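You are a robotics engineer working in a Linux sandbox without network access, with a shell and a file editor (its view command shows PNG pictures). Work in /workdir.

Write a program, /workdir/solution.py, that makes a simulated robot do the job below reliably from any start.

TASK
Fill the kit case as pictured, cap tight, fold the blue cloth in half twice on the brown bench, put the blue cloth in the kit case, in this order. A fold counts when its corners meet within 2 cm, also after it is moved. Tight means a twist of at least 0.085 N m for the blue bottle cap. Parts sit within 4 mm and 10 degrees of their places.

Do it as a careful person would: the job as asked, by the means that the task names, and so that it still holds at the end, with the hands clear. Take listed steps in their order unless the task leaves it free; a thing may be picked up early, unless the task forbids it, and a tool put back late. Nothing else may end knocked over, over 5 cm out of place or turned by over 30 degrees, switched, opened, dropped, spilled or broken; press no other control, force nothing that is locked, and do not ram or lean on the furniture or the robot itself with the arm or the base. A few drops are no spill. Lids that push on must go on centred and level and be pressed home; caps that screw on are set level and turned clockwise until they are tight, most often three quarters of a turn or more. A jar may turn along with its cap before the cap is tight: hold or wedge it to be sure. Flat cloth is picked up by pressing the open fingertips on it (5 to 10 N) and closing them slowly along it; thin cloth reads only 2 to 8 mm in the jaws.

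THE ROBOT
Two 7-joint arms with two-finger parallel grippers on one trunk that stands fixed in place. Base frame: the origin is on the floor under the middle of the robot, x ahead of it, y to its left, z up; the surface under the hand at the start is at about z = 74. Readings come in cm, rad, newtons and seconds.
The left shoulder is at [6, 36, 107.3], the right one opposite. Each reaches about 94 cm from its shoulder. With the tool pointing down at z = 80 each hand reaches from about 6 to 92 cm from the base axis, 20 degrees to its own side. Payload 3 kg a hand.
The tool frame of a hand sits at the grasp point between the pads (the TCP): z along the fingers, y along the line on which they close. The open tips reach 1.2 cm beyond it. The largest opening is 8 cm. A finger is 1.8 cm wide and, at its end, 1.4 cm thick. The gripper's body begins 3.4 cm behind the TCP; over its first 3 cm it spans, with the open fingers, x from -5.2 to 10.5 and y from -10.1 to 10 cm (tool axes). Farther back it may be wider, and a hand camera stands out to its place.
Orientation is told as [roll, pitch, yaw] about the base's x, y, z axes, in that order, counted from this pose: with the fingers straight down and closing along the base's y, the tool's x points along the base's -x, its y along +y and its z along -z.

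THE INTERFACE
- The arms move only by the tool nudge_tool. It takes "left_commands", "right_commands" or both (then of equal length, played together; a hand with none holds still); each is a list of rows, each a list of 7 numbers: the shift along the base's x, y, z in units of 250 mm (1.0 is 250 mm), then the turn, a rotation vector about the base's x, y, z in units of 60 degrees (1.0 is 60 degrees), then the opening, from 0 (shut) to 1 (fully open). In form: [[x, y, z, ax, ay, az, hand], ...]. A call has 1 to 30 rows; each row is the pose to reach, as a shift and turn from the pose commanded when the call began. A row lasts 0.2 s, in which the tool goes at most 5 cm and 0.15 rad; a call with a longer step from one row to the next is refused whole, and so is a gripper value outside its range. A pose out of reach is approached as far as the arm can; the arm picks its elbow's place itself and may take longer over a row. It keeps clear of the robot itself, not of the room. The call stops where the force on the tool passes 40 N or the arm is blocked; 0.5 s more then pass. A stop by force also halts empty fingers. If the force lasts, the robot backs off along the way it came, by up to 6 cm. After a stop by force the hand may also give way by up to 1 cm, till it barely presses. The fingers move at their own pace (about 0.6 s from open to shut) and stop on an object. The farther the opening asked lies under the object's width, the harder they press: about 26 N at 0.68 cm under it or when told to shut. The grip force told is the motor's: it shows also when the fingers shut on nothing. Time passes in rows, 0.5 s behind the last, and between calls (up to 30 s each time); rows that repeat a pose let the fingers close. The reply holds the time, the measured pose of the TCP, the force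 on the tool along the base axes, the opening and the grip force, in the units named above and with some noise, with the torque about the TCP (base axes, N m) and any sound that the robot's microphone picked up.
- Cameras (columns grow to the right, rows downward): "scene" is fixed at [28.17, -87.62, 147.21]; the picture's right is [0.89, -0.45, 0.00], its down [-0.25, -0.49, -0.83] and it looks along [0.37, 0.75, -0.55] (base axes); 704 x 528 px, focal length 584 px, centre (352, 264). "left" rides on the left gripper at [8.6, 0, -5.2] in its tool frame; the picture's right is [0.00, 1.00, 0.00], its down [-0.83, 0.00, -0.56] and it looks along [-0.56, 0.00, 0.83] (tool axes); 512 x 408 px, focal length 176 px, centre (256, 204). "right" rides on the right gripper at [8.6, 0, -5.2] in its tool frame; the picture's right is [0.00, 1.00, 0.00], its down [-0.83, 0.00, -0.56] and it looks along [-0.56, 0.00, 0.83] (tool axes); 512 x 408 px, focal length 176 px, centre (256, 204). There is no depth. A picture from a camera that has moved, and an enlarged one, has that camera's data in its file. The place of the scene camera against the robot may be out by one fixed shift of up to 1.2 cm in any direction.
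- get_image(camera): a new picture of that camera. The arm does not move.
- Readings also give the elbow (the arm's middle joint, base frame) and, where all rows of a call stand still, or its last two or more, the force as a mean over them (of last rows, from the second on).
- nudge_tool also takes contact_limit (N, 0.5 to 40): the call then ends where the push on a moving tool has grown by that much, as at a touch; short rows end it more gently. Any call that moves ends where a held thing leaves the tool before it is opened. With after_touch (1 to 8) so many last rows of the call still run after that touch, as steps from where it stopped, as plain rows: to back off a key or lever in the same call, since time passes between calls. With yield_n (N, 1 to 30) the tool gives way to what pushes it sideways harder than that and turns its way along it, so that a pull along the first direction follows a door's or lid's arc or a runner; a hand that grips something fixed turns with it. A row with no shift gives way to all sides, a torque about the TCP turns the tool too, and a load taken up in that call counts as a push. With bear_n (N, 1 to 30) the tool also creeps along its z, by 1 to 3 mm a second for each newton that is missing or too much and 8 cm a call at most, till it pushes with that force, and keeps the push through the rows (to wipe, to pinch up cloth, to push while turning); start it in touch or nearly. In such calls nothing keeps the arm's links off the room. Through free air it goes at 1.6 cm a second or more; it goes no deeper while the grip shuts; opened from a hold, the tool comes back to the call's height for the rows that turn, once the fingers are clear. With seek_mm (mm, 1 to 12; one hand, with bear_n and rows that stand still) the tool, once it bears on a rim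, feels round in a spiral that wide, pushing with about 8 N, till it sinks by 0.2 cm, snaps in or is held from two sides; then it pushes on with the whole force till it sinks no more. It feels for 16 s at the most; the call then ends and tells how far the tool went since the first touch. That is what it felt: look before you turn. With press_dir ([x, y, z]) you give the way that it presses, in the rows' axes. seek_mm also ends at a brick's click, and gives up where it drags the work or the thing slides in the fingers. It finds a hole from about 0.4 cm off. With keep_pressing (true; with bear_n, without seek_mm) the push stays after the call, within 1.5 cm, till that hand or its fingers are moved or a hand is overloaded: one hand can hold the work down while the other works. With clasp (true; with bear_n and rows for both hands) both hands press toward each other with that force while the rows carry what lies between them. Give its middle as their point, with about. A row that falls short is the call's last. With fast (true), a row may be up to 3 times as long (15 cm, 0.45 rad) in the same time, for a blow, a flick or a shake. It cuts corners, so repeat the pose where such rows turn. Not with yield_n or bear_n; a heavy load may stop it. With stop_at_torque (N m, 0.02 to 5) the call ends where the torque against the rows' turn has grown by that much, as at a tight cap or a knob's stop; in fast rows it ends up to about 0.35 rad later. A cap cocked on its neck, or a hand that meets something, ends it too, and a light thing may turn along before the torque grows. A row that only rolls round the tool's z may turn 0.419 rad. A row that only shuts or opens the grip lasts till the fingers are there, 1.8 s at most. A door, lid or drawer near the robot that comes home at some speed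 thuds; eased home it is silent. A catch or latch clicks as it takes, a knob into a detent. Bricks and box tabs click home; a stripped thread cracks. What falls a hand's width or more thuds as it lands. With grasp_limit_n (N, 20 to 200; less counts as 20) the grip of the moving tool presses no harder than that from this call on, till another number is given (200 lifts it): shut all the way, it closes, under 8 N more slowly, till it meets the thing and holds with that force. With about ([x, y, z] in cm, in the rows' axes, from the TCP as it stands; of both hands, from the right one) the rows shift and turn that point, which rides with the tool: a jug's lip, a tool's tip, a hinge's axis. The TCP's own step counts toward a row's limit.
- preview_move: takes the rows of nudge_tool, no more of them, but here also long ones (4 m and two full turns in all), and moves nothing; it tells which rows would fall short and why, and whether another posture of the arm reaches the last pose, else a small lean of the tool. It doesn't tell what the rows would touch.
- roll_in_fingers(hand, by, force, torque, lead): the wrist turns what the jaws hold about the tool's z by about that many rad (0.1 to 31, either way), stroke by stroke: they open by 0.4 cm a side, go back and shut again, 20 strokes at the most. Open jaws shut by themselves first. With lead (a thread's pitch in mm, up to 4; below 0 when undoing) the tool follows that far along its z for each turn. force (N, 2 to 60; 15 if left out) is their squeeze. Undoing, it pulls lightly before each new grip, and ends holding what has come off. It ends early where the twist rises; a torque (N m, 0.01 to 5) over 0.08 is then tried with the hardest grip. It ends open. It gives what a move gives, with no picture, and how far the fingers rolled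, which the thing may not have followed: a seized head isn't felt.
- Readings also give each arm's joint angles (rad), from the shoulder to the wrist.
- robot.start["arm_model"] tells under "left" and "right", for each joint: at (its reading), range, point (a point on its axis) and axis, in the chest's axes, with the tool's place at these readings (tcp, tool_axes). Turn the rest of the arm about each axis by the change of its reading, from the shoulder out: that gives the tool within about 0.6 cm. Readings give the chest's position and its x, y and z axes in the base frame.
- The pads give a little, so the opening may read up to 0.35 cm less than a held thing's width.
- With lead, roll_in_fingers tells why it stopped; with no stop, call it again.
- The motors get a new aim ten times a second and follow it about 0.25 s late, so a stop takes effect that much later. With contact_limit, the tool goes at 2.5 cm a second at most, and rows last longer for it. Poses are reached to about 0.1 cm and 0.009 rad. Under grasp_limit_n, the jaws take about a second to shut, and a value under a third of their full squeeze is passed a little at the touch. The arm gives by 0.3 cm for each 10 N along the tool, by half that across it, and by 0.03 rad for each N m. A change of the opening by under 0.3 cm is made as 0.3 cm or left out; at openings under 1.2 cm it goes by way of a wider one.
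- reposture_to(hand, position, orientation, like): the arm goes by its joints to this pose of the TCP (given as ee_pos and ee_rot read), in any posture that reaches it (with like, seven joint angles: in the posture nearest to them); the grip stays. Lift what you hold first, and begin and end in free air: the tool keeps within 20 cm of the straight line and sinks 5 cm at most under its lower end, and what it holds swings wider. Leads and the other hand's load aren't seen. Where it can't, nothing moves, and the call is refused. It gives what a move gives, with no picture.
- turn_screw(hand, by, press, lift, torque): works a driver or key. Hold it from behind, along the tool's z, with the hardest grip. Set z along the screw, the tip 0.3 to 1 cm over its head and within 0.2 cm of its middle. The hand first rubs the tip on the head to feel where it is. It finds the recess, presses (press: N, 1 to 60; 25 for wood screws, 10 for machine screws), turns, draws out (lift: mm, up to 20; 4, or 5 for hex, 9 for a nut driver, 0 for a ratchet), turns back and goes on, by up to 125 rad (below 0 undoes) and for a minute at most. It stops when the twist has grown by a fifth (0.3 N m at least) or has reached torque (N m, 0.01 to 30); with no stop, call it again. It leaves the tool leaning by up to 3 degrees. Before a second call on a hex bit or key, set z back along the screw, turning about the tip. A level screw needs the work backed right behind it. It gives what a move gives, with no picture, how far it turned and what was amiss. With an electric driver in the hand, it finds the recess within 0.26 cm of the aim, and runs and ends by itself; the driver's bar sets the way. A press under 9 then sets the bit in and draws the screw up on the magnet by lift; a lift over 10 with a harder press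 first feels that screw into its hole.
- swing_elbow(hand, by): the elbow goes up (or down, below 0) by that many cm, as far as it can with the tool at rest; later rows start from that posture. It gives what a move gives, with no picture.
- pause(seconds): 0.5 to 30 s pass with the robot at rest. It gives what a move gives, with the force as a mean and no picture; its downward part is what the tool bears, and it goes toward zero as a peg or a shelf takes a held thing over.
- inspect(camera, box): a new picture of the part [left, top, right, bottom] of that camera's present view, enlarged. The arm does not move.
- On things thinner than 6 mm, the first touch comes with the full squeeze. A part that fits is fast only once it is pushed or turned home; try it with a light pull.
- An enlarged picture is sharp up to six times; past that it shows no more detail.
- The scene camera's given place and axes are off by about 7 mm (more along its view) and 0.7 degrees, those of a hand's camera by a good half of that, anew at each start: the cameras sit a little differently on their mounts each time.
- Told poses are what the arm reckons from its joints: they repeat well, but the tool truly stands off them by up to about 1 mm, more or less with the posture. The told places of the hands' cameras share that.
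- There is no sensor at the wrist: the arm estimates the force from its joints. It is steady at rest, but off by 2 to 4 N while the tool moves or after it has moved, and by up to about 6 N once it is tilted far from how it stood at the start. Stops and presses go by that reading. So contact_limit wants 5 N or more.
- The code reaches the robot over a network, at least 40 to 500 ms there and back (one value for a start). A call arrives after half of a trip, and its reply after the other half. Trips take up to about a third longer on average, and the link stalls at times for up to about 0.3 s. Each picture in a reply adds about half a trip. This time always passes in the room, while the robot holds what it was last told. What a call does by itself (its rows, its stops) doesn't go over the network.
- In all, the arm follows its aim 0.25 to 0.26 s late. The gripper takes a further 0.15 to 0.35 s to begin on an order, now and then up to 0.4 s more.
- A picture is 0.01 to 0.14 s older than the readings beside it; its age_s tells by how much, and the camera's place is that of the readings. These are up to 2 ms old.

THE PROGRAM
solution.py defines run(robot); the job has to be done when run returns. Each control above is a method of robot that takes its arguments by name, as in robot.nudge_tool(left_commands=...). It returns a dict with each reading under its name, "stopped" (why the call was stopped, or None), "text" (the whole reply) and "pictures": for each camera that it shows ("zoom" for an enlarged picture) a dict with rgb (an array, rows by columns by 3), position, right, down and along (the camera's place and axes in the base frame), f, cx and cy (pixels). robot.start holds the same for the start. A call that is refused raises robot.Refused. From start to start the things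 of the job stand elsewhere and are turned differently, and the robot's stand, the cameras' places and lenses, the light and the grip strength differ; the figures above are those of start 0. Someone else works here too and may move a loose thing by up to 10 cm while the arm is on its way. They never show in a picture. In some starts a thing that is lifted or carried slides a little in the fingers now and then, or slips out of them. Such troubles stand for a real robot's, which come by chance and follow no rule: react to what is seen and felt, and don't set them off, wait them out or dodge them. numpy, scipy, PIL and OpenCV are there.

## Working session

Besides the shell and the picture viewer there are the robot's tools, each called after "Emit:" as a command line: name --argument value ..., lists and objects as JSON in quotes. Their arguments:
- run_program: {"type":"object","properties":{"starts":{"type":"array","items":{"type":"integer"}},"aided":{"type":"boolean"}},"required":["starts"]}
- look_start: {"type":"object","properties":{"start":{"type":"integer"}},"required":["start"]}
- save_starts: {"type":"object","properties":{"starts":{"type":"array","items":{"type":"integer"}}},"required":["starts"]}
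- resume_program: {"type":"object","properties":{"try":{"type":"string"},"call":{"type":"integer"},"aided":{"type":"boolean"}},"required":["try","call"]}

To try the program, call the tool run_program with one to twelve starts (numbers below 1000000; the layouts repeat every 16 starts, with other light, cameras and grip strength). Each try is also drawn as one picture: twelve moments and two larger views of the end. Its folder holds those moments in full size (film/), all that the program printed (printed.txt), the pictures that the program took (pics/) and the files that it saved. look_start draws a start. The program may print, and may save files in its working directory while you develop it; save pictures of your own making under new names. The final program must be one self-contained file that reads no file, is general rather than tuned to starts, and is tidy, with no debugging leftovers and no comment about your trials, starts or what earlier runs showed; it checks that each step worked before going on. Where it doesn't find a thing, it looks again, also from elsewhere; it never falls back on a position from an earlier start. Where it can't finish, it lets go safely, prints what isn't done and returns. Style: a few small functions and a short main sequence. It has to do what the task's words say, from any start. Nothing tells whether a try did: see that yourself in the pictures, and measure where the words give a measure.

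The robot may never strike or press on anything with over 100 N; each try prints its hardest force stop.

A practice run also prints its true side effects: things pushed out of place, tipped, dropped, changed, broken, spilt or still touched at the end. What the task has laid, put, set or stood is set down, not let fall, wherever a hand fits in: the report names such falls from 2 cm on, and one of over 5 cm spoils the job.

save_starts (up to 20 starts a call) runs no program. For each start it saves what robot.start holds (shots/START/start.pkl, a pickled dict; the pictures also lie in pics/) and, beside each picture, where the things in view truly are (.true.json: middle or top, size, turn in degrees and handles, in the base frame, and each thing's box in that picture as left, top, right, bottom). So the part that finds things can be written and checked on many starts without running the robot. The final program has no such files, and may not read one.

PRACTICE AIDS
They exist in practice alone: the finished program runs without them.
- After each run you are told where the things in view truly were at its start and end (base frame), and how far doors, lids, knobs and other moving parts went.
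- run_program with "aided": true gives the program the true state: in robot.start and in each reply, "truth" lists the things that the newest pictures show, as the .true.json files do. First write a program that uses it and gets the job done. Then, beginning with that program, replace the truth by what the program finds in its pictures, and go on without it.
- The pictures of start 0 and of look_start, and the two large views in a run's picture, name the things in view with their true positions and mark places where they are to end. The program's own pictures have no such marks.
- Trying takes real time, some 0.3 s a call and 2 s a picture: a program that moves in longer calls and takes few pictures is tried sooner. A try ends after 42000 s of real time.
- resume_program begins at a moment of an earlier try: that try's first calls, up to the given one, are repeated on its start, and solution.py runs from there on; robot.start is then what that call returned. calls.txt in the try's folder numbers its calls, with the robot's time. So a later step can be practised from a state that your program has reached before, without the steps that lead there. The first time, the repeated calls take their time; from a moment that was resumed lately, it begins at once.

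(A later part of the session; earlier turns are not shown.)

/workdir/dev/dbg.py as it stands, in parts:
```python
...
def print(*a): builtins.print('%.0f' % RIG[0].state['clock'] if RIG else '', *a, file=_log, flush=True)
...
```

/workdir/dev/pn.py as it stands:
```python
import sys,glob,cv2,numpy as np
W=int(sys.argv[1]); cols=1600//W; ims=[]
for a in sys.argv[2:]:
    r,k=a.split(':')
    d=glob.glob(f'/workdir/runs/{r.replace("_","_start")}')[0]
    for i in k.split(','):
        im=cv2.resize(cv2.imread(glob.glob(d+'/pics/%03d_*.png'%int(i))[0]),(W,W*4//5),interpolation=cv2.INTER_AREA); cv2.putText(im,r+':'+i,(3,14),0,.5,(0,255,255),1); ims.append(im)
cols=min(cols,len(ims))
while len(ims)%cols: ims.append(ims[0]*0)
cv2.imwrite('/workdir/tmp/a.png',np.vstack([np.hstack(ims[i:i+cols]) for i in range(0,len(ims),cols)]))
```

Emit:
run_program --starts '[388,389,390,391,392,393,394,395,396,397,398,399]'

```text
start 388: the program ran to its end; ended at 857 s after 410 calls; force stops 0; side effects: none; picture: runs/204_start388/film.png
truly, at the start (base frame, cm): silver dip bottle middle [42.5, 38.1, 77.6], turned -62.0 degrees; red polish pot middle [51.6, 26.2, 76.1], turned -141.0 degrees; round brush middle [58.8, 34.0, 79.2], turned 97.0 degrees; blue bottle cap middle [57.8, 27.0, 74.8], turned -94.0 degrees; white pot lid middle [41.2, 30.8, 74.5], turned 141.0 degrees; blue cloth middle [49.1, 2.2, 74.0], its own corners [[33.4, 17.9, 74.1], [33.5, -12.3, 74.1], [63.8, -12.9, 74.1], [63.8, 17.4, 74.1]], 100% lying open; brown bench top [64.0, 3.0, 74.0], turned -90.0 degrees; kit case top [46.0, -27.0, 74.4], turned -90.0 degrees; kit case middle [49.0, -27.0, 75.5], turned -90.0 degrees; brush block middle [58.8, 34.0, 75.2], turned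 -83.0 degrees
truly, at the end (base frame, cm): silver dip bottle middle [59.6, -20.3, 78.0], turned -107.0 degrees; red polish pot middle [59.6, -27.5, 76.5], turned -149.0 degrees; round brush middle [59.5, -33.9, 79.1], turned 84.0 degrees; blue bottle cap middle [59.6, -20.3, 81.0], turned 102.0 degrees; white pot lid middle [59.6, -27.5, 78.5], turned 148.0 degrees; blue cloth middle [45.7, -27.5, 75.0], its own corners [[38.1, -20.8, 74.7], [38.8, -20.7, 75.1], [38.7, -20.3, 75.3], [38.7, -20.5, 74.5]], 25% lying open; brown bench top [64.0, 3.0, 74.0], turned -90.0 degrees; kit case top [46.1, -26.9, 74.4], turned -90.0 degrees; kit case middle [49.1, -26.9, 75.5], turned -90.0 degrees; brush block middle [58.8, 34.0, 75.2], turned -83.0 degrees
Trying again: the bottle is not in the fingers.
Trying again: the bottle is not in the fingers.
The job is done.

start 389: the program ran to its end; ended at 835 s after 479 calls; force stops 1, the hardest at 40 N; side effects: none; picture: runs/204_start389/film.png
truly, at the start (base frame, cm): silver dip bottle middle [51.9, 21.5, 77.6], turned 180.0 degrees; red polish pot middle [71.7, 29.1, 76.1], turned -112.0 degrees; round brush middle [54.9, 28.1, 79.2], turned 83.0 degrees; blue bottle cap middle [68.2, 19.9, 74.8], turned -161.0 degrees; white pot lid middle [49.5, 36.3, 74.5], turned -71.0 degrees; blue cloth middle [60.0, -1.9, 74.0], its own corners [[43.7, 13.2, 74.1], [45.0, -17.1, 74.1], [75.3, -16.4, 74.1], [74.1, 13.9, 74.1]], 100% lying open; brown bench top [69.0, -2.0, 74.0], turned -90.0 degrees; kit case top [51.0, -32.0, 74.4], turned -90.0 degrees; kit case middle [54.0, -32.0, 75.5], turned -90.0 degrees; brush block middle [54.9, 28.1, 75.2], turned -97.0 degrees; care kit leaflet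 middle [88.3, 3.4, 87.3], turned -96.0 degrees
truly, at the end (base frame, cm): silver dip bottle middle [64.7, -25.4, 78.0], turned 158.0 degrees; red polish pot middle [64.7, -32.5, 76.5], turned -80.0 degrees; round brush middle [64.7, -38.9, 79.1], turned 87.0 degrees; blue bottle cap middle [64.7, -25.4, 81.0], turned -44.0 degrees; white pot lid middle [64.7, -32.5, 78.5], turned -49.0 degrees; blue cloth middle [50.7, -32.3, 75.0], its own corners [[43.6, -25.4, 74.6], [43.8, -25.5, 74.8], [43.5, -25.2, 74.9], [43.4, -25.3, 74.5]], 25% lying open; brown bench top [69.0, -2.0, 74.0], turned -90.0 degrees; kit case top [51.2, -31.9, 74.4], turned -90.0 degrees; kit case middle [54.2, -31.9, 75.5], turned -90.0 degrees; brush block middle [54.9, 28.2, 75.2], turned -97.0 degrees
Trying again: the pot is not in the fingers.
Trying again: the pot is not in the fingers.
Trying again: the pot is not in the fingers.
Trying again: the pot is not in the fingers.
The job is done.

start 390: the program ran to its end; ended at 970 s after 536 calls; force stops 0; side effects: none; picture: runs/204_start390/film.png
truly, at the start (base frame, cm): silver dip bottle middle [42.4, 17.3, 77.6], turned 95.0 degrees; red polish pot middle [47.6, 25.9, 76.1], turned 19.0 degrees; round brush middle [65.8, 28.8, 79.2], turned 113.0 degrees; blue bottle cap middle [33.7, 19.5, 74.8], turned 112.0 degrees; white pot lid middle [74.7, 17.6, 74.5], turned -156.0 degrees; blue cloth middle [42.4, -1.1, 74.0], its own corners [[26.3, 14.2, 74.1], [27.2, -16.0, 74.1], [57.5, -15.8, 74.1], [56.7, 14.5, 74.1]], 100% lying open; brown bench top [59.0, -2.0, 74.0], turned -90.0 degrees; kit case top [41.0, -32.0, 74.4], turned -90.0 degrees; care kit leaflet middle [77.3, -9.7,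 87.3], turned -85.0 degrees; brush block middle [65.8, 28.8, 75.2], turned -67.0 degrees; kit case middle [44.0, -32.0, 75.5], turned -90.0 degrees
truly, at the end (base frame, cm): silver dip bottle middle [54.7, -25.4, 78.0], turned 66.0 degrees; red polish pot middle [54.6, -32.6, 76.5], turned 60.0 degrees; round brush middle [54.6, -39.0, 79.1], turned 103.0 degrees; blue bottle cap middle [54.7, -25.4, 81.0], turned -68.0 degrees; white pot lid middle [54.6, -32.6, 78.5], turned -82.0 degrees; blue cloth middle [41.0, -30.8, 74.9], its own corners [[34.4, -23.1, 74.6], [35.0, -23.1, 75.1], [34.3, -23.5, 75.3], [34.5, -23.0, 74.5]], 26% lying open; brown bench top [59.0, -2.0, 74.0], turned -90.0 degrees; kit case top [41.1, -32.0, 74.4], turned -90.0 degrees; kit case middle [44.1, -32.0, 75.5], turned -90.0 degrees; care kit leaflet middle [76.5, -12.4, 87.3], turned -81.0 degrees; brush block middle [65.8, 28.8, 75.2], turned -67.0 degrees
Trying again: the cap is not in the fingers.
Trying again: the pot is not in the fingers.
The job is done.

start 391: the program ran to its end; ended at 782 s after 430 calls; force stops 0; side effects: none; picture: runs/204_start391/film.png
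truly, at the start (base frame, cm): silver dip bottle middle [37.9, 48.3, 77.6], turned 138.0 degrees; red polish pot middle [33.7, 35.4, 76.1], turned 39.0 degrees; round brush middle [58.9, 23.6, 79.2], turned 81.0 degrees; blue bottle cap middle [48.4, 21.5, 74.8], turned -63.0 degrees; white pot lid middle [31.5, 24.8, 74.5], turned -101.0 degrees; blue cloth middle [36.0, 3.5, 74.0], its own corners [[19.7, 18.6, 74.1], [20.9, -11.6, 74.1], [51.3, -11.0, 74.1], [50.1, 19.2, 74.1]], 100% lying open; brown bench top [54.0, 3.0, 74.0], turned -90.0 degrees; kit case top [36.0, -27.0, 74.4], turned -90.0 degrees; care kit leaflet middle [76.8, -5.4, 87.3], turned -91.0 degrees; brush block middle [58.9, 23.6, 75.2], turned -99.0 degrees; kit case middle [39.0, -27.0, 75.5], turned -90.0 degrees
truly, at the end (base frame, cm): silver dip bottle middle [49.6, -20.5, 78.0], turned -142.0 degrees; red polish pot middle [49.5, -27.6, 76.5], turned 41.0 degrees; round brush middle [49.6, -34.0, 79.1], turned 75.0 degrees; blue bottle cap middle [49.6, -20.5, 81.0], turned -85.0 degrees; white pot lid middle [49.5, -27.6, 78.5], turned -99.0 degrees; blue cloth middle [35.7, -27.0, 74.9], its own corners [[28.6, -19.5, 74.5], [29.4, -19.2, 75.2], [29.3, -19.5, 75.2], [29.3, -19.6, 74.5]], 25% lying open; brown bench top [54.0, 3.0, 74.0], turned -90.0 degrees; kit case top [36.1, -27.0, 74.4], turned -90.0 degrees; kit case middle [39.1, -27.0, 75.5], turned -90.0 degrees; care kit leaflet middle [76.8, -5.4, 87.3], turned -91.0 degrees
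Trying again: the cap is not in the fingers.
Trying again: the pot is not in the fingers.
The job is done.

start 392: the program ran to its end; ended at 706 s after 317 calls; force stops 0; side effects: none; picture: runs/204_start392/film.png
truly, at the start (base frame, cm): silver dip bottle middle [47.5, 26.4, 77.6], turned -97.0 degrees; red polish pot middle [53.3, 19.0, 76.1], turned 121.0 degrees; round brush middle [74.3, 18.1, 79.2], turned 71.0 degrees; blue bottle cap middle [42.1, 16.7, 74.8], turned 82.0 degrees; white pot lid middle [69.8, 35.3, 74.5], turned 95.0 degrees; blue cloth middle [56.9, -2.9, 74.0], its own corners [[41.0, 12.6, 74.1], [41.5, -17.7, 74.1], [71.9, -17.7, 74.1], [71.4, 12.5, 74.1]], 100% lying open; brown bench top [69.0, -2.0, 74.0], turned -90.0 degrees; kit case top [51.0, -32.0, 74.4], turned -90.0 degrees; kit case middle [54.0, -32.0, 75.5], turned -90.0 degrees; brush block middle [74.3, 18.1, 75.2], turned -109.0 degrees; care kit leaflet middle [87.7, -13.6, 87.3], turned -102.0 degrees
truly, at the end (base frame, cm): silver dip bottle middle [64.7, -25.5, 78.0], turned -158.0 degrees; red polish pot middle [64.6, -32.5, 76.5], turned 81.0 degrees; round brush middle [64.5, -39.1, 79.1], turned 75.0 degrees; blue bottle cap middle [64.7, -25.5, 81.0], turned -97.0 degrees; white pot lid middle [64.6, -32.5, 78.5], turned 101.0 degrees; blue cloth middle [50.6, -32.1, 75.0], its own corners [[43.2, -25.1, 74.6], [43.9, -25.0, 75.0], [43.4, -25.4, 75.3], [43.6, -24.9, 74.5]], 25% lying open; brown bench top [69.0, -2.0, 74.0], turned -90.0 degrees; kit case top [51.1, -32.0, 74.4], turned -90.0 degrees; kit case middle [54.1, -32.0, 75.5], turned -90.0 degrees; care kit leaflet middle [87.7, -13.6, 87.3], turned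 -102.0 degrees
The job is done.

start 393: the program ran to its end; ended at 943 s after 570 calls; force stops 0; side effects: none; picture: runs/204_start393/film.png
truly, at the start (base frame, cm): silver dip bottle middle [47.3, 23.5, 77.6], turned 160.0 degrees; red polish pot middle [38.3, 24.6, 76.1], turned -163.0 degrees; round brush middle [71.7, 18.7, 79.2], turned 104.0 degrees; blue bottle cap middle [56.7, 24.3, 74.8], turned -17.0 degrees; white pot lid middle [64.1, 21.4, 74.5], turned -71.0 degrees; blue cloth middle [57.1, -3.5, 74.0], its own corners [[39.9, 10.6, 74.1], [43.0, -19.5, 74.1], [73.3, -17.0, 74.1], [70.2, 13.1, 74.1]], 100% lying open; brown bench top [69.0, -2.0, 74.0], turned -90.0 degrees; kit case top [51.0, -32.0, 74.4], turned -90.0 degrees; kit case middle [54.0, -32.0, 75.5], turned -90.0 degrees; brush block middle [71.7, 18.7, 75.2], turned -76.0 degrees; care kit leaflet middle [88.0, 1.1, 87.3], turned -89.0 degrees
truly, at the end (base frame, cm): silver dip bottle middle [64.7, -25.5, 78.0], turned 161.0 degrees; red polish pot middle [64.7, -32.7, 76.5], turned -159.0 degrees; round brush middle [64.6, -39.1, 79.1], turned 109.0 degrees; blue bottle cap middle [64.7, -25.5, 81.0], turned 97.0 degrees; white pot lid middle [64.7, -32.7, 78.5], turned -65.0 degrees; blue cloth middle [51.1, -33.6, 74.9], its own corners [[44.0, -26.3, 74.6], [44.6, -26.4, 74.9], [44.3, -26.1, 75.0], [44.0, -26.3, 74.5]], 25% lying open; brown bench top [69.0, -2.0, 74.0], turned -90.0 degrees; kit case top [51.1, -32.0, 74.4], turned -90.0 degrees; kit case middle [54.1, -32.0, 75.5], turned -90.0 degrees
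Trying again: the pot is not in the fingers.
The job is done.

start 394: the program ran to its end; ended at 752 s after 398 calls; force stops 0; side effects: none; picture: runs/204_start394/film.png
truly, at the start (base frame, cm): silver dip bottle middle [39.0, 36.7, 77.6], turned -144.0 degrees; red polish pot middle [48.9, 32.5, 76.1], turned -74.0 degrees; round brush middle [51.5, 39.3, 79.2], turned 96.0 degrees; blue bottle cap middle [42.9, 53.5, 74.8], turned 52.0 degrees; white pot lid middle [35.7, 28.6, 74.5], turned -115.0 degrees; blue cloth middle [53.0, 6.7, 74.0], its own corners [[36.9, 22.0, 74.1], [37.7, -8.2, 74.1], [68.1, -8.0, 74.1], [67.3, 22.2, 74.1]], 100% lying open; brown bench top [64.0, 8.0, 74.0], turned -90.0 degrees; kit case top [46.0, -22.0, 74.4], turned -90.0 degrees; brush block middle [51.5, 39.3, 75.2], turned -84.0 degrees; care kit leaflet middle [82.1, 19.5, 87.3], turned -103.0 degrees; kit case middle [49.0, -22.0, 75.5], turned -90.0 degrees
truly, at the end (base frame, cm): silver dip bottle middle [59.7, -15.4, 78.0], turned -179.0 degrees; red polish pot middle [59.7, -22.5, 76.5], turned -104.0 degrees; round brush middle [59.6, -29.0, 79.1], turned 81.0 degrees; blue bottle cap middle [59.7, -15.4, 81.0], turned -153.0 degrees; white pot lid middle [59.7, -22.5, 78.5], turned -115.0 degrees; blue cloth middle [45.9, -22.0, 75.0], its own corners [[38.2, -15.1, 74.5], [39.0, -14.8, 74.9], [39.0, -14.7, 75.0], [39.1, -15.1, 74.5]], 25% lying open; brown bench top [64.0, 8.0, 74.0], turned -90.0 degrees; kit case top [46.2, -22.0, 74.4], turned -90.0 degrees; kit case middle [49.2, -22.0, 75.5], turned -90.0 degrees; brush block middle [51.5, 39.3, 75.2], turned -84.0 degrees
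Trying again: the bottle is not in the fingers.
Trying again: the cap is not in the fingers.
The job is done.

start 395: the program ran to its end; ended at 654 s after 363 calls; force stops 0; side effects: none; picture: runs/204_start395/film.png
truly, at the start (base frame, cm): silver dip bottle middle [41.9, 29.3, 77.6], turned -95.0 degrees; red polish pot middle [34.4, 24.6, 76.1], turned -80.0 degrees; round brush middle [64.6, 17.8, 79.2], turned 72.0 degrees; blue bottle cap middle [47.8, 33.0, 74.8], turned 84.0 degrees; white pot lid middle [54.4, 28.5, 74.5], turned -67.0 degrees; blue cloth middle [46.6, -3.7, 74.0], its own corners [[29.9, 10.9, 74.1], [32.0, -19.3, 74.1], [62.3, -17.7, 74.1], [60.2, 12.5, 74.1]], 100% lying open; brown bench top [59.0, -2.0, 74.0], turned -90.0 degrees; kit case top [41.0, -32.0, 74.4], turned -90.0 degrees; care kit leaflet middle [78.3, -10.9, 87.3], turned -97.0 degrees; kit case middle [44.0, -32.0, 75.5], turned -90.0 degrees; brush block middle [64.6, 17.8, 75.2], turned -108.0 degrees
truly, at the end (base frame, cm): silver dip bottle middle [54.6, -25.5, 78.0], turned 166.0 degrees; red polish pot middle [54.5, -32.6, 76.5], turned -75.0 degrees; round brush middle [54.6, -39.1, 79.1], turned 66.0 degrees; blue bottle cap middle [54.6, -25.5, 81.0], turned -117.0 degrees; white pot lid middle [54.5, -32.6, 78.5], turned -81.0 degrees; blue cloth middle [41.0, -32.1, 74.9], its own corners [[34.0, -24.5, 74.6], [34.7, -24.5, 75.3], [34.6, -24.7, 75.4], [34.7, -24.5, 74.5]], 25% lying open; brown bench top [59.0, -2.0, 74.0], turned -90.0 degrees; kit case top [41.1, -32.0, 74.4], turned -90.0 degrees; kit case middle [44.1, -32.0, 75.5], turned -90.0 degrees; care kit leaflet middle [78.3, -10.9, 87.3],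 turned -97.0 degrees
The job is done.

start 396: the program ran to its end; ended at 832 s after 392 calls; force stops 0; side effects: none; picture: runs/204_start396/film.png
truly, at the start (base frame, cm): silver dip bottle middle [64.6, 27.8, 77.6], turned -18.0 degrees; red polish pot middle [48.7, 21.5, 76.1], turned 161.0 degrees; round brush middle [70.7, 20.5, 79.2], turned 67.0 degrees; blue bottle cap middle [58.5, 32.6, 74.8], turned -101.0 degrees; white pot lid middle [44.9, 28.4, 74.5], turned -148.0 degrees; blue cloth middle [49.7, -7.0, 74.0], its own corners [[31.3, 5.4, 74.1], [37.2, -24.3, 74.1], [67.1, -18.9, 74.1], [61.2, 10.8, 74.1]], 100% lying open; brown bench top [64.0, -7.0, 74.0], turned -90.0 degrees; kit case top [46.0, -37.0, 74.4], turned -90.0 degrees; brush block middle [70.7, 20.5, 75.2], turned -113.0 degrees; kit case middle [49.0, -37.0, 75.5], turned -90.0 degrees; care kit leaflet middle [84.4, -12.4, 87.3], turned -87.0 degrees
truly, at the end (base frame, cm): silver dip bottle middle [59.7, -30.4, 78.0], turned -52.0 degrees; red polish pot middle [59.6, -37.4, 76.5], turned 174.0 degrees; round brush middle [59.5, -44.0, 79.1], turned 63.0 degrees; blue bottle cap middle [59.7, -30.4, 81.0], turned 77.0 degrees; white pot lid middle [59.6, -37.4, 78.5], turned -137.0 degrees; blue cloth middle [45.5, -36.8, 75.1], its own corners [[38.1, -29.7, 74.6], [38.9, -29.7, 75.2], [38.6, -29.8, 75.3], [38.5, -29.6, 74.5]], 24% lying open; brown bench top [64.0, -7.0, 74.0], turned -90.0 degrees; kit case top [46.1, -37.0, 74.4], turned -90.0 degrees; kit case middle [49.1, -37.0, 75.5], turned -90.0 degrees; care kit leaflet middle [84.4, -12.4, 87.3], turned -87.0 degrees
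Trying again: the cap is not in the fingers.
Trying again: the pot is not in the fingers.
The job is done.

start 397: the program ran to its end; ended at 645 s after 339 calls; force stops 0; side effects: none; picture: runs/204_start397/film.png
truly, at the start (base frame, cm): silver dip bottle middle [49.0, 33.3, 77.6], turned 43.0 degrees; red polish pot middle [53.9, 23.8, 76.1], turned -135.0 degrees; round brush middle [63.9, 19.2, 79.2], turned 95.0 degrees; blue bottle cap middle [47.2, 21.2, 74.8], turned 39.0 degrees; white pot lid middle [64.6, 34.8, 74.5], turned 169.0 degrees; blue cloth middle [57.0, -3.2, 74.0], its own corners [[39.2, 10.1, 74.1], [43.6, -19.8, 74.1], [73.7, -16.0, 74.1], [69.4, 13.9, 74.1]], 100% lying open; brown bench top [69.0, -2.0, 74.0], turned -90.0 degrees; kit case top [51.0, -32.0, 74.4], turned -90.0 degrees; kit case middle [54.0, -32.0, 75.5], turned -90.0 degrees; brush block middle [63.9, 19.2, 75.2], turned -85.0 degrees; care kit leaflet middle [88.5, 1.6, 87.3], turned -79.0 degrees
truly, at the end (base frame, cm): silver dip bottle middle [64.7, -25.5, 78.0], turned -4.0 degrees; red polish pot middle [64.6, -32.7, 76.5], turned -118.0 degrees; round brush middle [64.5, -39.1, 79.1], turned 105.0 degrees; blue bottle cap middle [64.7, -25.5, 81.0], turned -126.0 degrees; white pot lid middle [64.6, -32.7, 78.5], turned 161.0 degrees; blue cloth middle [51.0, -31.5, 75.0], its own corners [[43.7, -24.2, 74.6], [44.4, -24.4, 75.1], [44.2, -24.2, 75.2], [44.6, -24.1, 74.5]], 25% lying open; brown bench top [69.0, -2.0, 74.0], turned -90.0 degrees; kit case top [51.1, -32.1, 74.4], turned -90.0 degrees; kit case middle [54.1, -32.1, 75.5], turned -90.0 degrees
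The job is done.

start 398: the program ran to its end; ended at 753 s after 414 calls; force stops 1, the hardest at 40 N; side effects: none; picture: runs/204_start398/film.png
truly, at the start (base frame, cm): silver dip bottle middle [62.7, 29.0, 77.6], turned -15.0 degrees; red polish pot middle [58.5, 36.8, 76.1], turned 177.0 degrees; round brush middle [51.0, 27.1, 79.2], turned 98.0 degrees; blue bottle cap middle [31.4, 29.9, 74.8], turned -59.0 degrees; white pot lid middle [40.1, 24.7, 74.5], turned -43.0 degrees; blue cloth middle [43.3, 0.8, 74.0], its own corners [[28.4, 17.2, 74.1], [27.0, -13.0, 74.1], [57.3, -15.0, 74.1], [58.7, 15.3, 74.1]], 100% lying open; brown bench top [54.0, -2.0, 74.0], turned -90.0 degrees; kit case top [36.0, -32.0, 74.4], turned -90.0 degrees; care kit leaflet middle [70.1, -4.0, 87.3], turned -90.0 degrees; brush block middle [51.0, 27.1, 75.2], turned -82.0 degrees; kit case middle [39.0, -32.0, 75.5], turned -90.0 degrees
truly, at the end (base frame, cm): silver dip bottle middle [49.7, -25.5, 78.0], turned 56.0 degrees; red polish pot middle [49.5, -32.7, 76.5], turned 169.0 degrees; round brush middle [49.5, -39.2, 79.1], turned 83.0 degrees; blue bottle cap middle [49.7, -25.5, 81.0], turned 154.0 degrees; white pot lid middle [49.5, -32.7, 78.5], turned -5.0 degrees; blue cloth middle [35.9, -32.1, 75.0], its own corners [[28.8, -24.7, 74.6], [29.4, -24.9, 75.3], [29.2, -25.2, 75.3], [29.2, -24.4, 74.5]], 25% lying open; brown bench top [54.0, -2.0, 74.0], turned -90.0 degrees; kit case top [36.1, -32.1, 74.4], turned -90.0 degrees; kit case middle [39.1, -32.1, 75.5], turned -90.0 degrees; brush block middle [51.0, 27.2, 75.2], turned -82.0 degrees; care kit leaflet middle [70.1, -4.0, 87.3], turned -90.0 degrees
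Trying again: the pot is not in the fingers.
The job is done.

start 399: the program ran to its end; ended at 721 s after 336 calls; force stops 1, the hardest at 173 N; side effects: none; picture: runs/204_start399/film.png
truly, at the start (base frame, cm): silver dip bottle middle [58.3, 35.1, 77.6], turned 6.0 degrees; red polish pot middle [40.8, 33.1, 76.1], turned 111.0 degrees; round brush middle [58.0, 19.9, 79.2], turned 88.0 degrees; blue bottle cap middle [33.4, 16.9, 74.8], turned -130.0 degrees; white pot lid middle [25.6, 20.6, 74.5], turned 136.0 degrees; blue cloth middle [41.8, -2.0, 74.0], its own corners [[24.9, 12.4, 74.1], [27.4, -17.7, 74.1], [57.7, -15.8, 74.1], [55.2, 14.3, 74.1]], 100% lying open; brown bench top [54.0, -2.0, 74.0], turned -90.0 degrees; kit case top [36.0, -32.0, 74.4], turned -90.0 degrees; care kit leaflet middle [73.2, -14.8, 87.3], turned -95.0 degrees; brush block middle [58.0, 19.9, 75.2], turned -92.0 degrees; kit case middle [39.0, -32.0, 75.5], turned -90.0 degrees
truly, at the end (base frame, cm): silver dip bottle middle [49.7, -25.5, 78.0], turned -52.0 degrees; red polish pot middle [49.7, -32.8, 76.5], turned 102.0 degrees; round brush middle [49.7, -39.1, 79.1], turned 75.0 degrees; blue bottle cap middle [49.7, -25.5, 81.0], turned -20.0 degrees; white pot lid middle [49.7, -32.8, 78.5], turned 135.0 degrees; blue cloth middle [35.9, -32.6, 75.0], its own corners [[28.2, -26.0, 74.7], [28.9, -25.8, 75.2], [28.6, -27.0, 75.2], [28.6, -25.7, 74.5]], 24% lying open; brown bench top [54.0, -2.0, 74.0], turned -90.0 degrees; kit case top [36.2, -32.0, 74.4], turned -90.0 degrees; kit case middle [39.2, -32.1, 75.5], turned -90.0 degrees; care kit leaflet middle [73.2, -14.8, 87.3], turned -95.0 degrees
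The job is done.
```

```bash
cd /workdir; for s in 399 390 393; do cp -r runs/204_start$s/pics keep/${s}pics; done; tail -42 runs/204_start399/calls.txt | awk '{printf "%s:%s:%s ", $1, $2, substr($4,1,3)}'; echo; L=$(ls runs/204_start399/pics/*.png | tail -4 | xargs -n1 basename | cut -c1-3 | paste -sd,); python3 dev/pn.py 400 204_399:$L; cat > solution.py <<'E'
def run(robot):
    print("\n".join(l for l in robot.start["text"].splitlines() if any(k in l for k in ("ee_", "joint ang", "stop", "elbow", "contact"))))
    robot.get_image(camera="scene"); robot.get_image(camera="right")
E
```

```text
295:613.5:nud 296:615.5:nud 297:618.7:nud 298:623.1:nud 299:628.3:nud 300:628.6:ins 301:631.3:nud 302:633.7:nud 303:638.7:nud 304:639.0:ins 305:642.8:nud 306:643.0:ins 307:645.5:nud 308:645.9:ins 309:647.4:nud 310:650.1:nud 311:652.5:nud 312:657.5:nud 313:658.9:nud 314:664.2:nud 315:668.5:nud 316:670.5:nud 317:672.7:nud 318:675.7:nud 319:678.0:rep 320:681.0:nud 321:681.2:ins 322:683.7:nud 323:687.1:nud 324:688.7:nud 325:692.9:nud 326:696.2:rep 327:699.2:nud 328:699.5:ins 329:702.1:nud 330:705.9:nud 331:707.8:nud 332:710.8:nud 333:714.6:nud 334:717.5:rep 335:720.5:nud 336:720.7:ins 
```

View /workdir/tmp/a.png

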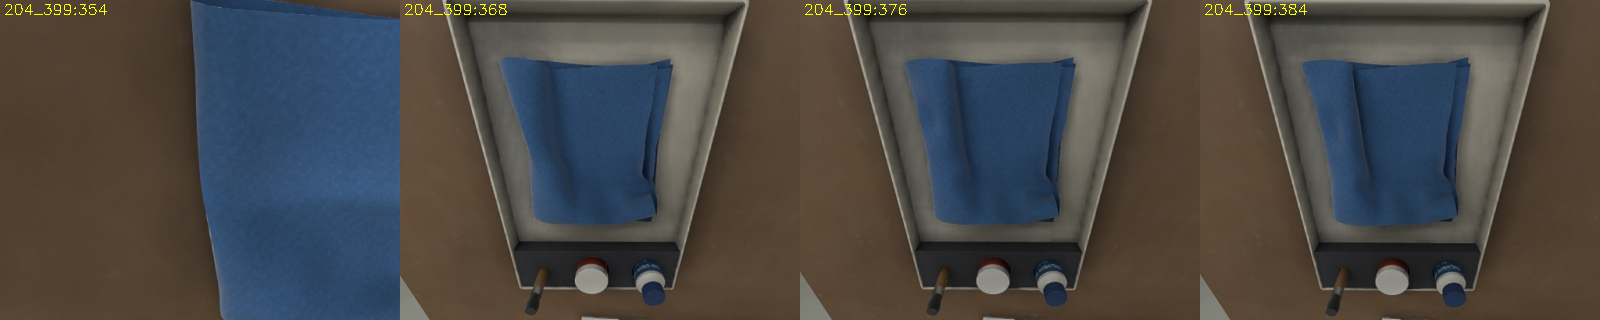

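Emit:
resume_program --try "204_start399" --call 324

```text
start 399: the program ran to its end; ended at 690 s after 2 calls; force stops 1, the hardest at 173 N; side effects: silver cloth is still touched; picture: runs/205_start399/film.png
truly, at the start (base frame, cm): silver dip bottle middle [58.3, 35.1, 77.6], turned 6.0 degrees; red polish pot middle [40.8, 33.1, 76.1], turned 111.0 degrees; round brush middle [58.0, 19.9, 79.2], turned 88.0 degrees; blue bottle cap middle [33.4, 16.9, 74.8], turned -130.0 degrees; white pot lid middle [25.6, 20.6, 74.5], turned 136.0 degrees; blue cloth middle [41.8, -2.0, 74.0], its own corners [[24.9, 12.4, 74.1], [27.4, -17.7, 74.1], [57.7, -15.8, 74.1], [55.2, 14.3, 74.1]], 100% lying open; brown bench top [54.0, -2.0, 74.0], turned -90.0 degrees; kit case top [36.0, -32.0, 74.4], turned -90.0 degrees; care kit leaflet middle [73.2, -14.8, 87.3], turned -95.0 degrees; brush block middle [58.0, 19.9, 75.2], turned -92.0 degrees; kit case middle [39.0, -32.0, 75.5], turned -90.0 degrees
truly, at the end (base frame, cm): silver dip bottle middle [49.7, -25.5, 78.0], turned -52.0 degrees; red polish pot middle [49.7, -32.7, 76.5], turned 102.0 degrees; round brush middle [49.7, -39.1, 79.1], turned 75.0 degrees; blue bottle cap middle [49.7, -25.5, 81.0], turned -20.0 degrees; blue cloth middle [36.0, -32.4, 75.0], its own corners [[28.4, -25.6, 74.7], [29.1, -25.5, 75.2], [28.8, -26.6, 75.2], [28.8, -25.3, 74.5]], 24% lying open; brown bench top [54.0, -2.0, 74.0], turned -90.0 degrees; kit case middle [39.2, -32.1, 75.5], turned -90.0 degrees
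left_ee_pos: [43.97, 59.05, 99.97]
left_ee_rot: [0.0, -0.003, -0.002]
left_contact_force: [0.7, -0.3, -1.5]
left_joint angles: [-0.562, -0.215, 0.016, 2.51, 0.007, 0.843, -0.553]
left_elbow: [7.22, 36.59, 139.89]
right_ee_pos: [32.22, -35.56, 76.73]
right_ee_rot: [-0.018, 0.0, 0.033]
right_contact_force: [0.8, -1.4, 3.0]
right_joint angles: [-1.754, -0.449, 2.227, 2.889, 1.644, 0.337, -1.161]
right_elbow: [15.79, -19.2, 133.61]
stops so far: 1, the hardest at 173 N
stopped in row 4 (right hand): the force on the tool changed by as much as was asked; the commanded pose now lies on the row's line, as far along as the tool got
```

Emit:
resume_program --try "204_start399" --call 322

```text
start 399: the program ran to its end; ended at 685 s after 2 calls; force stops 1, the hardest at 173 N; side effects: none; picture: runs/206_start399/film.png
truly, at the start (base frame, cm): silver dip bottle middle [58.3, 35.1, 77.6], turned 6.0 degrees; red polish pot middle [40.8, 33.1, 76.1], turned 111.0 degrees; round brush middle [58.0, 19.9, 79.2], turned 88.0 degrees; blue bottle cap middle [33.4, 16.9, 74.8], turned -130.0 degrees; white pot lid middle [25.6, 20.6, 74.5], turned 136.0 degrees; blue cloth middle [41.8, -2.0, 74.0], its own corners [[24.9, 12.4, 74.1], [27.4, -17.7, 74.1], [57.7, -15.8, 74.1], [55.2, 14.3, 74.1]], 100% lying open; brown bench top [54.0, -2.0, 74.0], turned -90.0 degrees; kit case top [36.0, -32.0, 74.4], turned -90.0 degrees; care kit leaflet middle [73.2, -14.8, 87.3], turned -95.0 degrees; brush block middle [58.0, 19.9, 75.2], turned -92.0 degrees; kit case middle [39.0, -32.0, 75.5], turned -90.0 degrees
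truly, at the end (base frame, cm): silver dip bottle middle [49.8, -25.5, 78.0], turned -52.0 degrees; red polish pot middle [49.7, -32.7, 76.5], turned 102.0 degrees; round brush middle [49.7, -39.1, 79.1], turned 75.0 degrees; blue bottle cap middle [49.8, -25.5, 81.0], turned -20.0 degrees; white pot lid middle [49.7, -32.7, 78.5], turned 135.0 degrees; blue cloth middle [36.0, -32.6, 75.1], its own corners [[28.4, -25.7, 74.6], [29.1, -25.6, 75.2], [28.9, -26.9, 75.2], [28.8, -25.3, 74.5]], 25% lying open; brown bench top [54.0, -2.0, 74.0], turned -90.0 degrees; kit case top [36.2, -32.0, 74.4], turned -90.0 degrees; kit case middle [39.2, -32.1, 75.5], turned -90.0 degrees
left_ee_pos: [43.97, 59.06, 99.97]
left_ee_rot: [0.0, -0.003, -0.002]
left_contact_force: [-0.1, -1.6, -0.4]
left_joint angles: [-0.562, -0.215, 0.016, 2.51, 0.007, 0.843, -0.553]
left_elbow: [7.22, 36.59, 139.89]
right_ee_pos: [32.24, -37.08, 80.93]
right_ee_rot: [-0.009, 0.0, 0.032]
right_contact_force: [0.7, -1.0, -1.5]
right_joint angles: [-1.307, -0.278, 1.651, 3.016, 1.206, 0.288, -0.878]
right_elbow: [11.49, -24.9, 137.51]
stops so far: 1, the hardest at 173 N
```

```bash
cd /workdir; sed -n '215,296p' runs/204_start399/calls.txt | awk '{printf "%s:%.1f%s ", $1, $2-p, ($4=="nudge_tool"?"":substr($4,1,1)); p=$2}'; echo; L=$(ls runs/204_start399/pics/*.png | tail -19 | head -15 | xargs -n1 basename | cut -c1-3 | paste -sd,); python3 dev/pn.py 320 204_399:$L
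```

```text
215:429.1 216:1.0 217:1.4 218:5.3 219:1.0 220:1.0 221:1.0 222:1.0 223:0.3i 224:1.8 225:2.0 226:2.0 227:2.0 228:3.9 229:6.6 230:0.3i 231:2.3 232:3.3 233:1.1 234:1.0 235:1.4 236:6.8 237:2.2 238:1.0 239:1.0 240:1.1 241:0.4i 242:2.6 243:3.6 244:2.0 245:1.8 246:3.6 247:0.3i 248:3.9 249:0.3i 250:3.0 251:1.4 252:2.6 253:2.7 254:3.0 255:3.4 256:0.3i 257:3.9 258:0.3i 259:1.6 260:2.6 261:2.6 262:3.6 263:1.4 264:4.6 265:0.3i 266:1.5 267:2.7 268:2.6 269:3.6 270:1.4 271:1.3 272:5.6 273:5.4 274:0.3i 275:0.4i 276:3.4 277:2.4 278:3.7 279:4.2 280:3.6 281:0.3i 282:5.0 283:4.5 284:0.3i 285:3.4 286:0.2i 287:1.8 288:0.3i 289:1.5 290:2.7 291:2.6 292:3.8 293:1.4 294:3.5 295:3.4 296:2.0 
```

View /workdir/tmp/a.png

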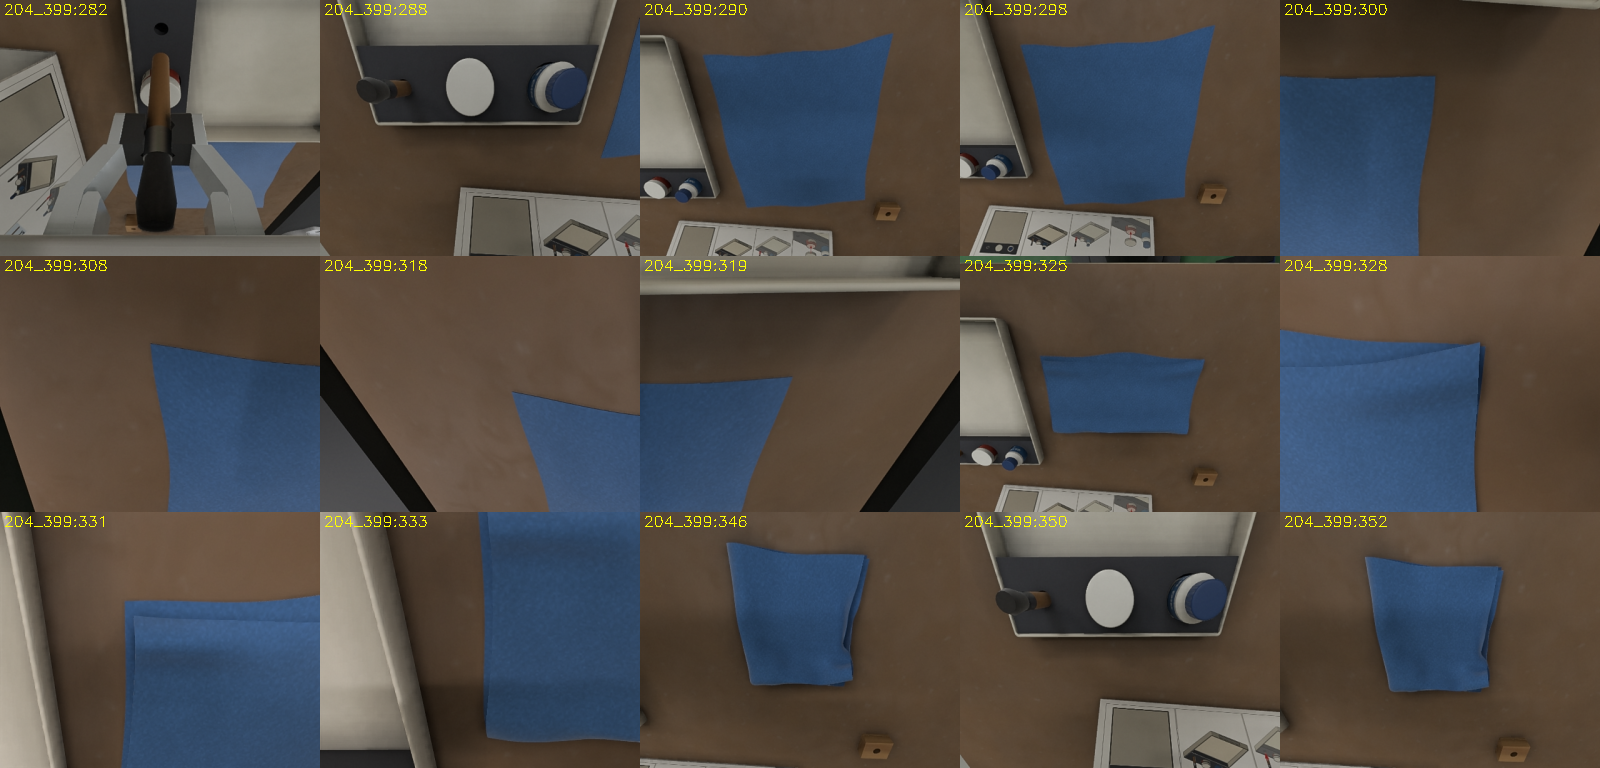

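Emit:
resume_program --try "204_start399" --call 308

```text
start 399: the program ran to its end; ended at 647 s after 2 calls; force stops 1, the hardest at 173 N; side effects: none; picture: runs/207_start399/film.png
truly, at the start (base frame, cm): silver dip bottle middle [58.3, 35.1, 77.6], turned 6.0 degrees; red polish pot middle [40.8, 33.1, 76.1], turned 111.0 degrees; round brush middle [58.0, 19.9, 79.2], turned 88.0 degrees; blue bottle cap middle [33.4, 16.9, 74.8], turned -130.0 degrees; white pot lid middle [25.6, 20.6, 74.5], turned 136.0 degrees; blue cloth middle [41.8, -2.0, 74.0], its own corners [[24.9, 12.4, 74.1], [27.4, -17.7, 74.1], [57.7, -15.8, 74.1], [55.2, 14.3, 74.1]], 100% lying open; brown bench top [54.0, -2.0, 74.0], turned -90.0 degrees; kit case top [36.0, -32.0, 74.4], turned -90.0 degrees; care kit leaflet middle [73.2, -14.8, 87.3], turned -95.0 degrees; brush block middle [58.0, 19.9, 75.2], turned -92.0 degrees; kit case middle [39.0, -32.0, 75.5], turned -90.0 degrees
truly, at the end (base frame, cm): silver dip bottle middle [49.8, -25.5, 78.0], turned -52.0 degrees; red polish pot middle [49.7, -32.7, 76.5], turned 102.0 degrees; round brush middle [49.7, -39.1, 79.1], turned 75.0 degrees; blue bottle cap middle [49.8, -25.5, 81.0], turned -20.0 degrees; white pot lid middle [49.7, -32.7, 78.5], turned 135.0 degrees; blue cloth middle [38.1, 5.7, 74.5], its own corners [[30.9, 13.0, 74.3], [31.2, 13.1, 74.8], [30.9, 12.4, 74.9], [31.3, 13.1, 74.1]], 26% lying open; brown bench top [54.0, -2.0, 74.0], turned -90.0 degrees; kit case top [36.2, -32.0, 74.4], turned -90.0 degrees; brush block middle [58.0, 19.9, 75.2], turned -92.0 degrees; kit case middle [39.2, -32.1, 75.5], turned -90.0 degrees; care kit leaflet middle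 [73.2, -14.8, 87.3], turned -95.0 degrees
```

Emit:
resume_program --try "204_start399" --call 247

```text
start 399: the program ran to its end; ended at 496 s after 2 calls; force stops 1, the hardest at 173 N; side effects: none; picture: runs/208_start399/film.png
truly, at the start (base frame, cm): silver dip bottle middle [58.3, 35.1, 77.6], turned 6.0 degrees; red polish pot middle [40.8, 33.1, 76.1], turned 111.0 degrees; round brush middle [58.0, 19.9, 79.2], turned 88.0 degrees; blue bottle cap middle [33.4, 16.9, 74.8], turned -130.0 degrees; white pot lid middle [25.6, 20.6, 74.5], turned 136.0 degrees; blue cloth middle [41.8, -2.0, 74.0], its own corners [[24.9, 12.4, 74.1], [27.4, -17.7, 74.1], [57.7, -15.8, 74.1], [55.2, 14.3, 74.1]], 100% lying open; brown bench top [54.0, -2.0, 74.0], turned -90.0 degrees; kit case top [36.0, -32.0, 74.4], turned -90.0 degrees; care kit leaflet middle [73.2, -14.8, 87.3], turned -95.0 degrees; brush block middle [58.0, 19.9, 75.2], turned -92.0 degrees; kit case middle [39.0, -32.0, 75.5], turned -90.0 degrees
truly, at the end (base frame, cm): silver dip bottle middle [49.8, -25.5, 78.0], turned -52.0 degrees; red polish pot middle [49.7, -32.7, 76.5], turned 102.0 degrees; round brush middle [49.7, -39.1, 79.1], turned 75.0 degrees; blue bottle cap middle [49.8, -25.5, 81.0], turned -20.0 degrees; white pot lid middle [49.7, -32.7, 78.5], turned 135.0 degrees; blue cloth middle [41.8, -2.0, 74.0], its own corners [[24.9, 12.4, 74.1], [27.4, -17.7, 74.1], [57.7, -15.8, 74.1], [55.2, 14.3, 74.1]], 100% lying open; brown bench top [54.0, -2.0, 74.0], turned -90.0 degrees; kit case top [36.2, -32.0, 74.4], turned -90.0 degrees; kit case middle [39.2, -32.1, 75.5], turned -90.0 degrees; care kit leaflet middle [73.2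, -14.8, 87.3], turned -95.0 degrees
```

```bash
cd /workdir; sed -n '1,215p' runs/204_start399/calls.txt | awk '{printf "%s%.1f%s ", ($1%5==0||$4!="nudge_tool"?$1":":""), $2-p, ($4=="nudge_tool"?"":substr($4,1,1)); p=$2}'
```

```text
3.1 2.8 3:0.3i 3.7 5:0.3i 2.2 7:0.3i 3.7 9:0.3i 10:3.8 11:0.3i 2.2 13:0.2i 3.9 15:0.3i 3.5 3.4 18:0.3i 2.8 20:0.3i 2.9 22:0.3i 2.6 24:0.3i 25:3.8 26:0.3i 3.8 28:0.3i 3.8 30:0.3i 2.9 32:0.3i 4.2 34:0.3i 35:1.7 4.2 1.0 1.0 1.0 40:1.0 1.9 3.8 43:0.3i 1.9 45:1.9 2.2 2.0 3.8 6.6 50:0.3i 1.8 4.1 1.0 1.0 55:1.0 1.0 2.0 6.7 1.0 60:0.9 1.0 1.1 63:0.3i 2.7 65:0.9 1.0 1.0 1.0 3.7 70:2.8 2.0 3.6 3.3 74:0.3i 75:3.5 6.3 77:0.3i 2.2 5.3 80:1.0 1.0 1.0 1.0 1.9 85:6.1 1.0 0.9 1.0 1.0 90:0.3i 1.7 0.9 1.0 1.0 95:1.0 2.3 5.6 1.0 1.3 100:6.0 1.0 0.9 1.0 1.0 105:1.6 6.8 1.0 1.8 6.0 110:1.0 1.0 1.0 1.0 1.4 115:6.8 1.4 1.0 1.6 6.2 120:1.0 1.4 1.5 1.3 1.2 125:1.0 2.0 1.7 4.8 129:2.5r 130:3.2 131:0.3i 3.3 3.2 134:0.3i 135:1.8 4.3 1.0 1.0 1.0 140:1.0 1.6 2.4 1.0 1.0 145:1.0 1.0 147:0.3i 1.5 1.9 150:2.4 2.0 3.4 6.6 154:0.3i 155:2.2 4.3 1.0 1.0 1.9 160:6.9 1.6 1.1 1.0 1.0 165:1.0 166:0.3i 1.8 1.0 0.9 170:1.0 1.0 3.6 2.2 2.0 175:3.6 176:2.0r 3.2 178:0.3i 5.5 180:0.3i 2.3 5.3 1.0 1.0 185:1.0 1.0 1.9 6.9 1.4 190:0.9 1.0 1.0 1.0 194:0.3i 195:1.6 1.0 2.3 3.2 1.0 200:2.0 1.9 3.6 203:2.2r 3.3 205:0.3i 3.3 4.2 208:0.3i 3.4 210:0.3i 3.3 3.1 1.0 1.0 215:1.2 
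```

Emit:
resume_program --try "204_start399" --call 127

```text
start 399: the program ran to its end; ended at 255 s after 2 calls; force stops 1, the hardest at 173 N; side effects: none; picture: runs/209_start399/film.png
truly, at the start (base frame, cm): silver dip bottle middle [58.3, 35.1, 77.6], turned 6.0 degrees; red polish pot middle [40.8, 33.1, 76.1], turned 111.0 degrees; round brush middle [58.0, 19.9, 79.2], turned 88.0 degrees; blue bottle cap middle [33.4, 16.9, 74.8], turned -130.0 degrees; white pot lid middle [25.6, 20.6, 74.5], turned 136.0 degrees; blue cloth middle [41.8, -2.0, 74.0], its own corners [[24.9, 12.4, 74.1], [27.4, -17.7, 74.1], [57.7, -15.8, 74.1], [55.2, 14.3, 74.1]], 100% lying open; brown bench top [54.0, -2.0, 74.0], turned -90.0 degrees; kit case top [36.0, -32.0, 74.4], turned -90.0 degrees; care kit leaflet middle [73.2, -14.8, 87.3], turned -95.0 degrees; brush block middle [58.0, 19.9, 75.2], turned -92.0 degrees; kit case middle [39.0, -32.0, 75.5], turned -90.0 degrees
truly, at the end (base frame, cm): silver dip bottle middle [49.6, -25.4, 78.0], turned -52.0 degrees; red polish pot middle [40.8, 33.1, 76.1], turned 111.0 degrees; round brush middle [58.0, 19.9, 79.2], turned 88.0 degrees; blue bottle cap middle [49.6, -25.4, 81.1], turned -20.0 degrees; white pot lid middle [25.6, 20.6, 74.5], turned 136.0 degrees; blue cloth middle [41.8, -2.0, 74.0], its own corners [[24.9, 12.4, 74.1], [27.4, -17.7, 74.1], [57.7, -15.8, 74.1], [55.2, 14.3, 74.1]], 100% lying open; brown bench top [54.0, -2.0, 74.0], turned -90.0 degrees; kit case top [36.1, -32.0, 74.4], turned -90.0 degrees; kit case middle [39.1, -32.0, 75.5], turned -90.0 degrees; care kit leaflet middle [73.2, -14.8, 87.3], turned -95.0 degrees
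left_ee_pos: [44.05, 58.94, 100.0]
left_ee_rot: [0.002, 0.005, 0.0]
left_contact_force: [0.3, -1.4, -1.4]
left_joint angles: [-0.216, -0.223, -0.323, 2.505, -0.099, 0.853, -0.468]
left_elbow: [6.11, 38.72, 139.8]
right_ee_pos: [49.68, -25.4, 89.05]
right_ee_rot: [0.0, 0.005, 2.401]
right_contact_force: [1.3, -0.8, -2.5]
right_joint angles: [-0.785, 0.073, 1.009, 2.569, -0.129, 0.534, -2.068]
right_elbow: [15.7, -35.8, 138.51]
stops so far: 1, the hardest at 173 N
```

Emit:
resume_program --try "204_start399" --call 122

```text
start 399: the program ran to its end; ended at 248 s after 2 calls; force stops 1, the hardest at 173 N; side effects: kit cap is still touched; picture: runs/210_start399/film.png
truly, at the start (base frame, cm): silver dip bottle middle [58.3, 35.1, 77.6], turned 6.0 degrees; red polish pot middle [40.8, 33.1, 76.1], turned 111.0 degrees; round brush middle [58.0, 19.9, 79.2], turned 88.0 degrees; blue bottle cap middle [33.4, 16.9, 74.8], turned -130.0 degrees; white pot lid middle [25.6, 20.6, 74.5], turned 136.0 degrees; blue cloth middle [41.8, -2.0, 74.0], its own corners [[24.9, 12.4, 74.1], [27.4, -17.7, 74.1], [57.7, -15.8, 74.1], [55.2, 14.3, 74.1]], 100% lying open; brown bench top [54.0, -2.0, 74.0], turned -90.0 degrees; kit case top [36.0, -32.0, 74.4], turned -90.0 degrees; care kit leaflet middle [73.2, -14.8, 87.3], turned -95.0 degrees; brush block middle [58.0, 19.9, 75.2], turned -92.0 degrees; kit case middle [39.0, -32.0, 75.5], turned -90.0 degrees
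truly, at the end (base frame, cm): silver dip bottle middle [49.7, -25.5, 78.0], turned -53.0 degrees; red polish pot middle [40.8, 33.1, 76.1], turned 111.0 degrees; round brush middle [58.0, 19.9, 79.2], turned 88.0 degrees; blue bottle cap middle [49.7, -25.5, 81.1], turned -21.0 degrees; white pot lid middle [25.6, 20.6, 74.5], turned 136.0 degrees; blue cloth middle [41.8, -2.0, 74.0], its own corners [[24.9, 12.4, 74.1], [27.4, -17.7, 74.1], [57.7, -15.8, 74.1], [55.2, 14.3, 74.1]], 100% lying open; brown bench top [54.0, -2.0, 74.0], turned -90.0 degrees; kit case top [36.1, -32.0, 74.4], turned -90.0 degrees; kit case middle [39.1, -32.0, 75.5], turned -90.0 degrees; care kit leaflet middle [73.2, -14.8, 87.3], turned -95.0 degrees
left_ee_pos: [44.05, 58.94, 100.0]
left_ee_rot: [0.002, 0.005, -0.002]
left_contact_force: [-0.6, -1.6, -1.5]
left_joint angles: [-0.216, -0.223, -0.323, 2.505, -0.099, 0.853, -0.468]
left_elbow: [6.11, 38.72, 139.8]
right_ee_pos: [49.74, -25.51, 81.56]
right_ee_rot: [-0.002, -0.002, 2.445]
right_contact_force: [0.6, 0.2, -0.9]
right_joint angles: [-0.578, 0.354, 0.712, 2.525, -0.6, 0.408, -1.782]
right_elbow: [23.1, -40.7, 134.81]
stops so far: 1, the hardest at 173 N
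stopped in row 4 (right hand): the force on the tool passed its limit at 173 N (the readings are from after the stop); the commanded pose is now the measured one
```

```bash
cd /workdir; cat > solution.py <<'E'
def run(robot):
    def show(r): print(" | ".join(l.replace("right_", "")[:110] for l in r["text"].splitlines() if not l.startswith("left") and any(k in l for k in ("ee_pos", "joint ang", "stop", "contact", "moment", "width", "finger_f", "heard"))))
    show(robot.start)
    robot.inspect(camera="right", box=[176, 140, 336, 268])
    show(robot.nudge_tool(right_commands=[[0, 0, 0, 0, 0, 0, 0]] * 4 + [[0, 0, 0, 0, 0, -0.13 * k, 0] for k in range(1, 4)], bear_n=20))
    robot.inspect(camera="right", box=[176, 140, 336, 268])
E
```

```text
(no output)
```

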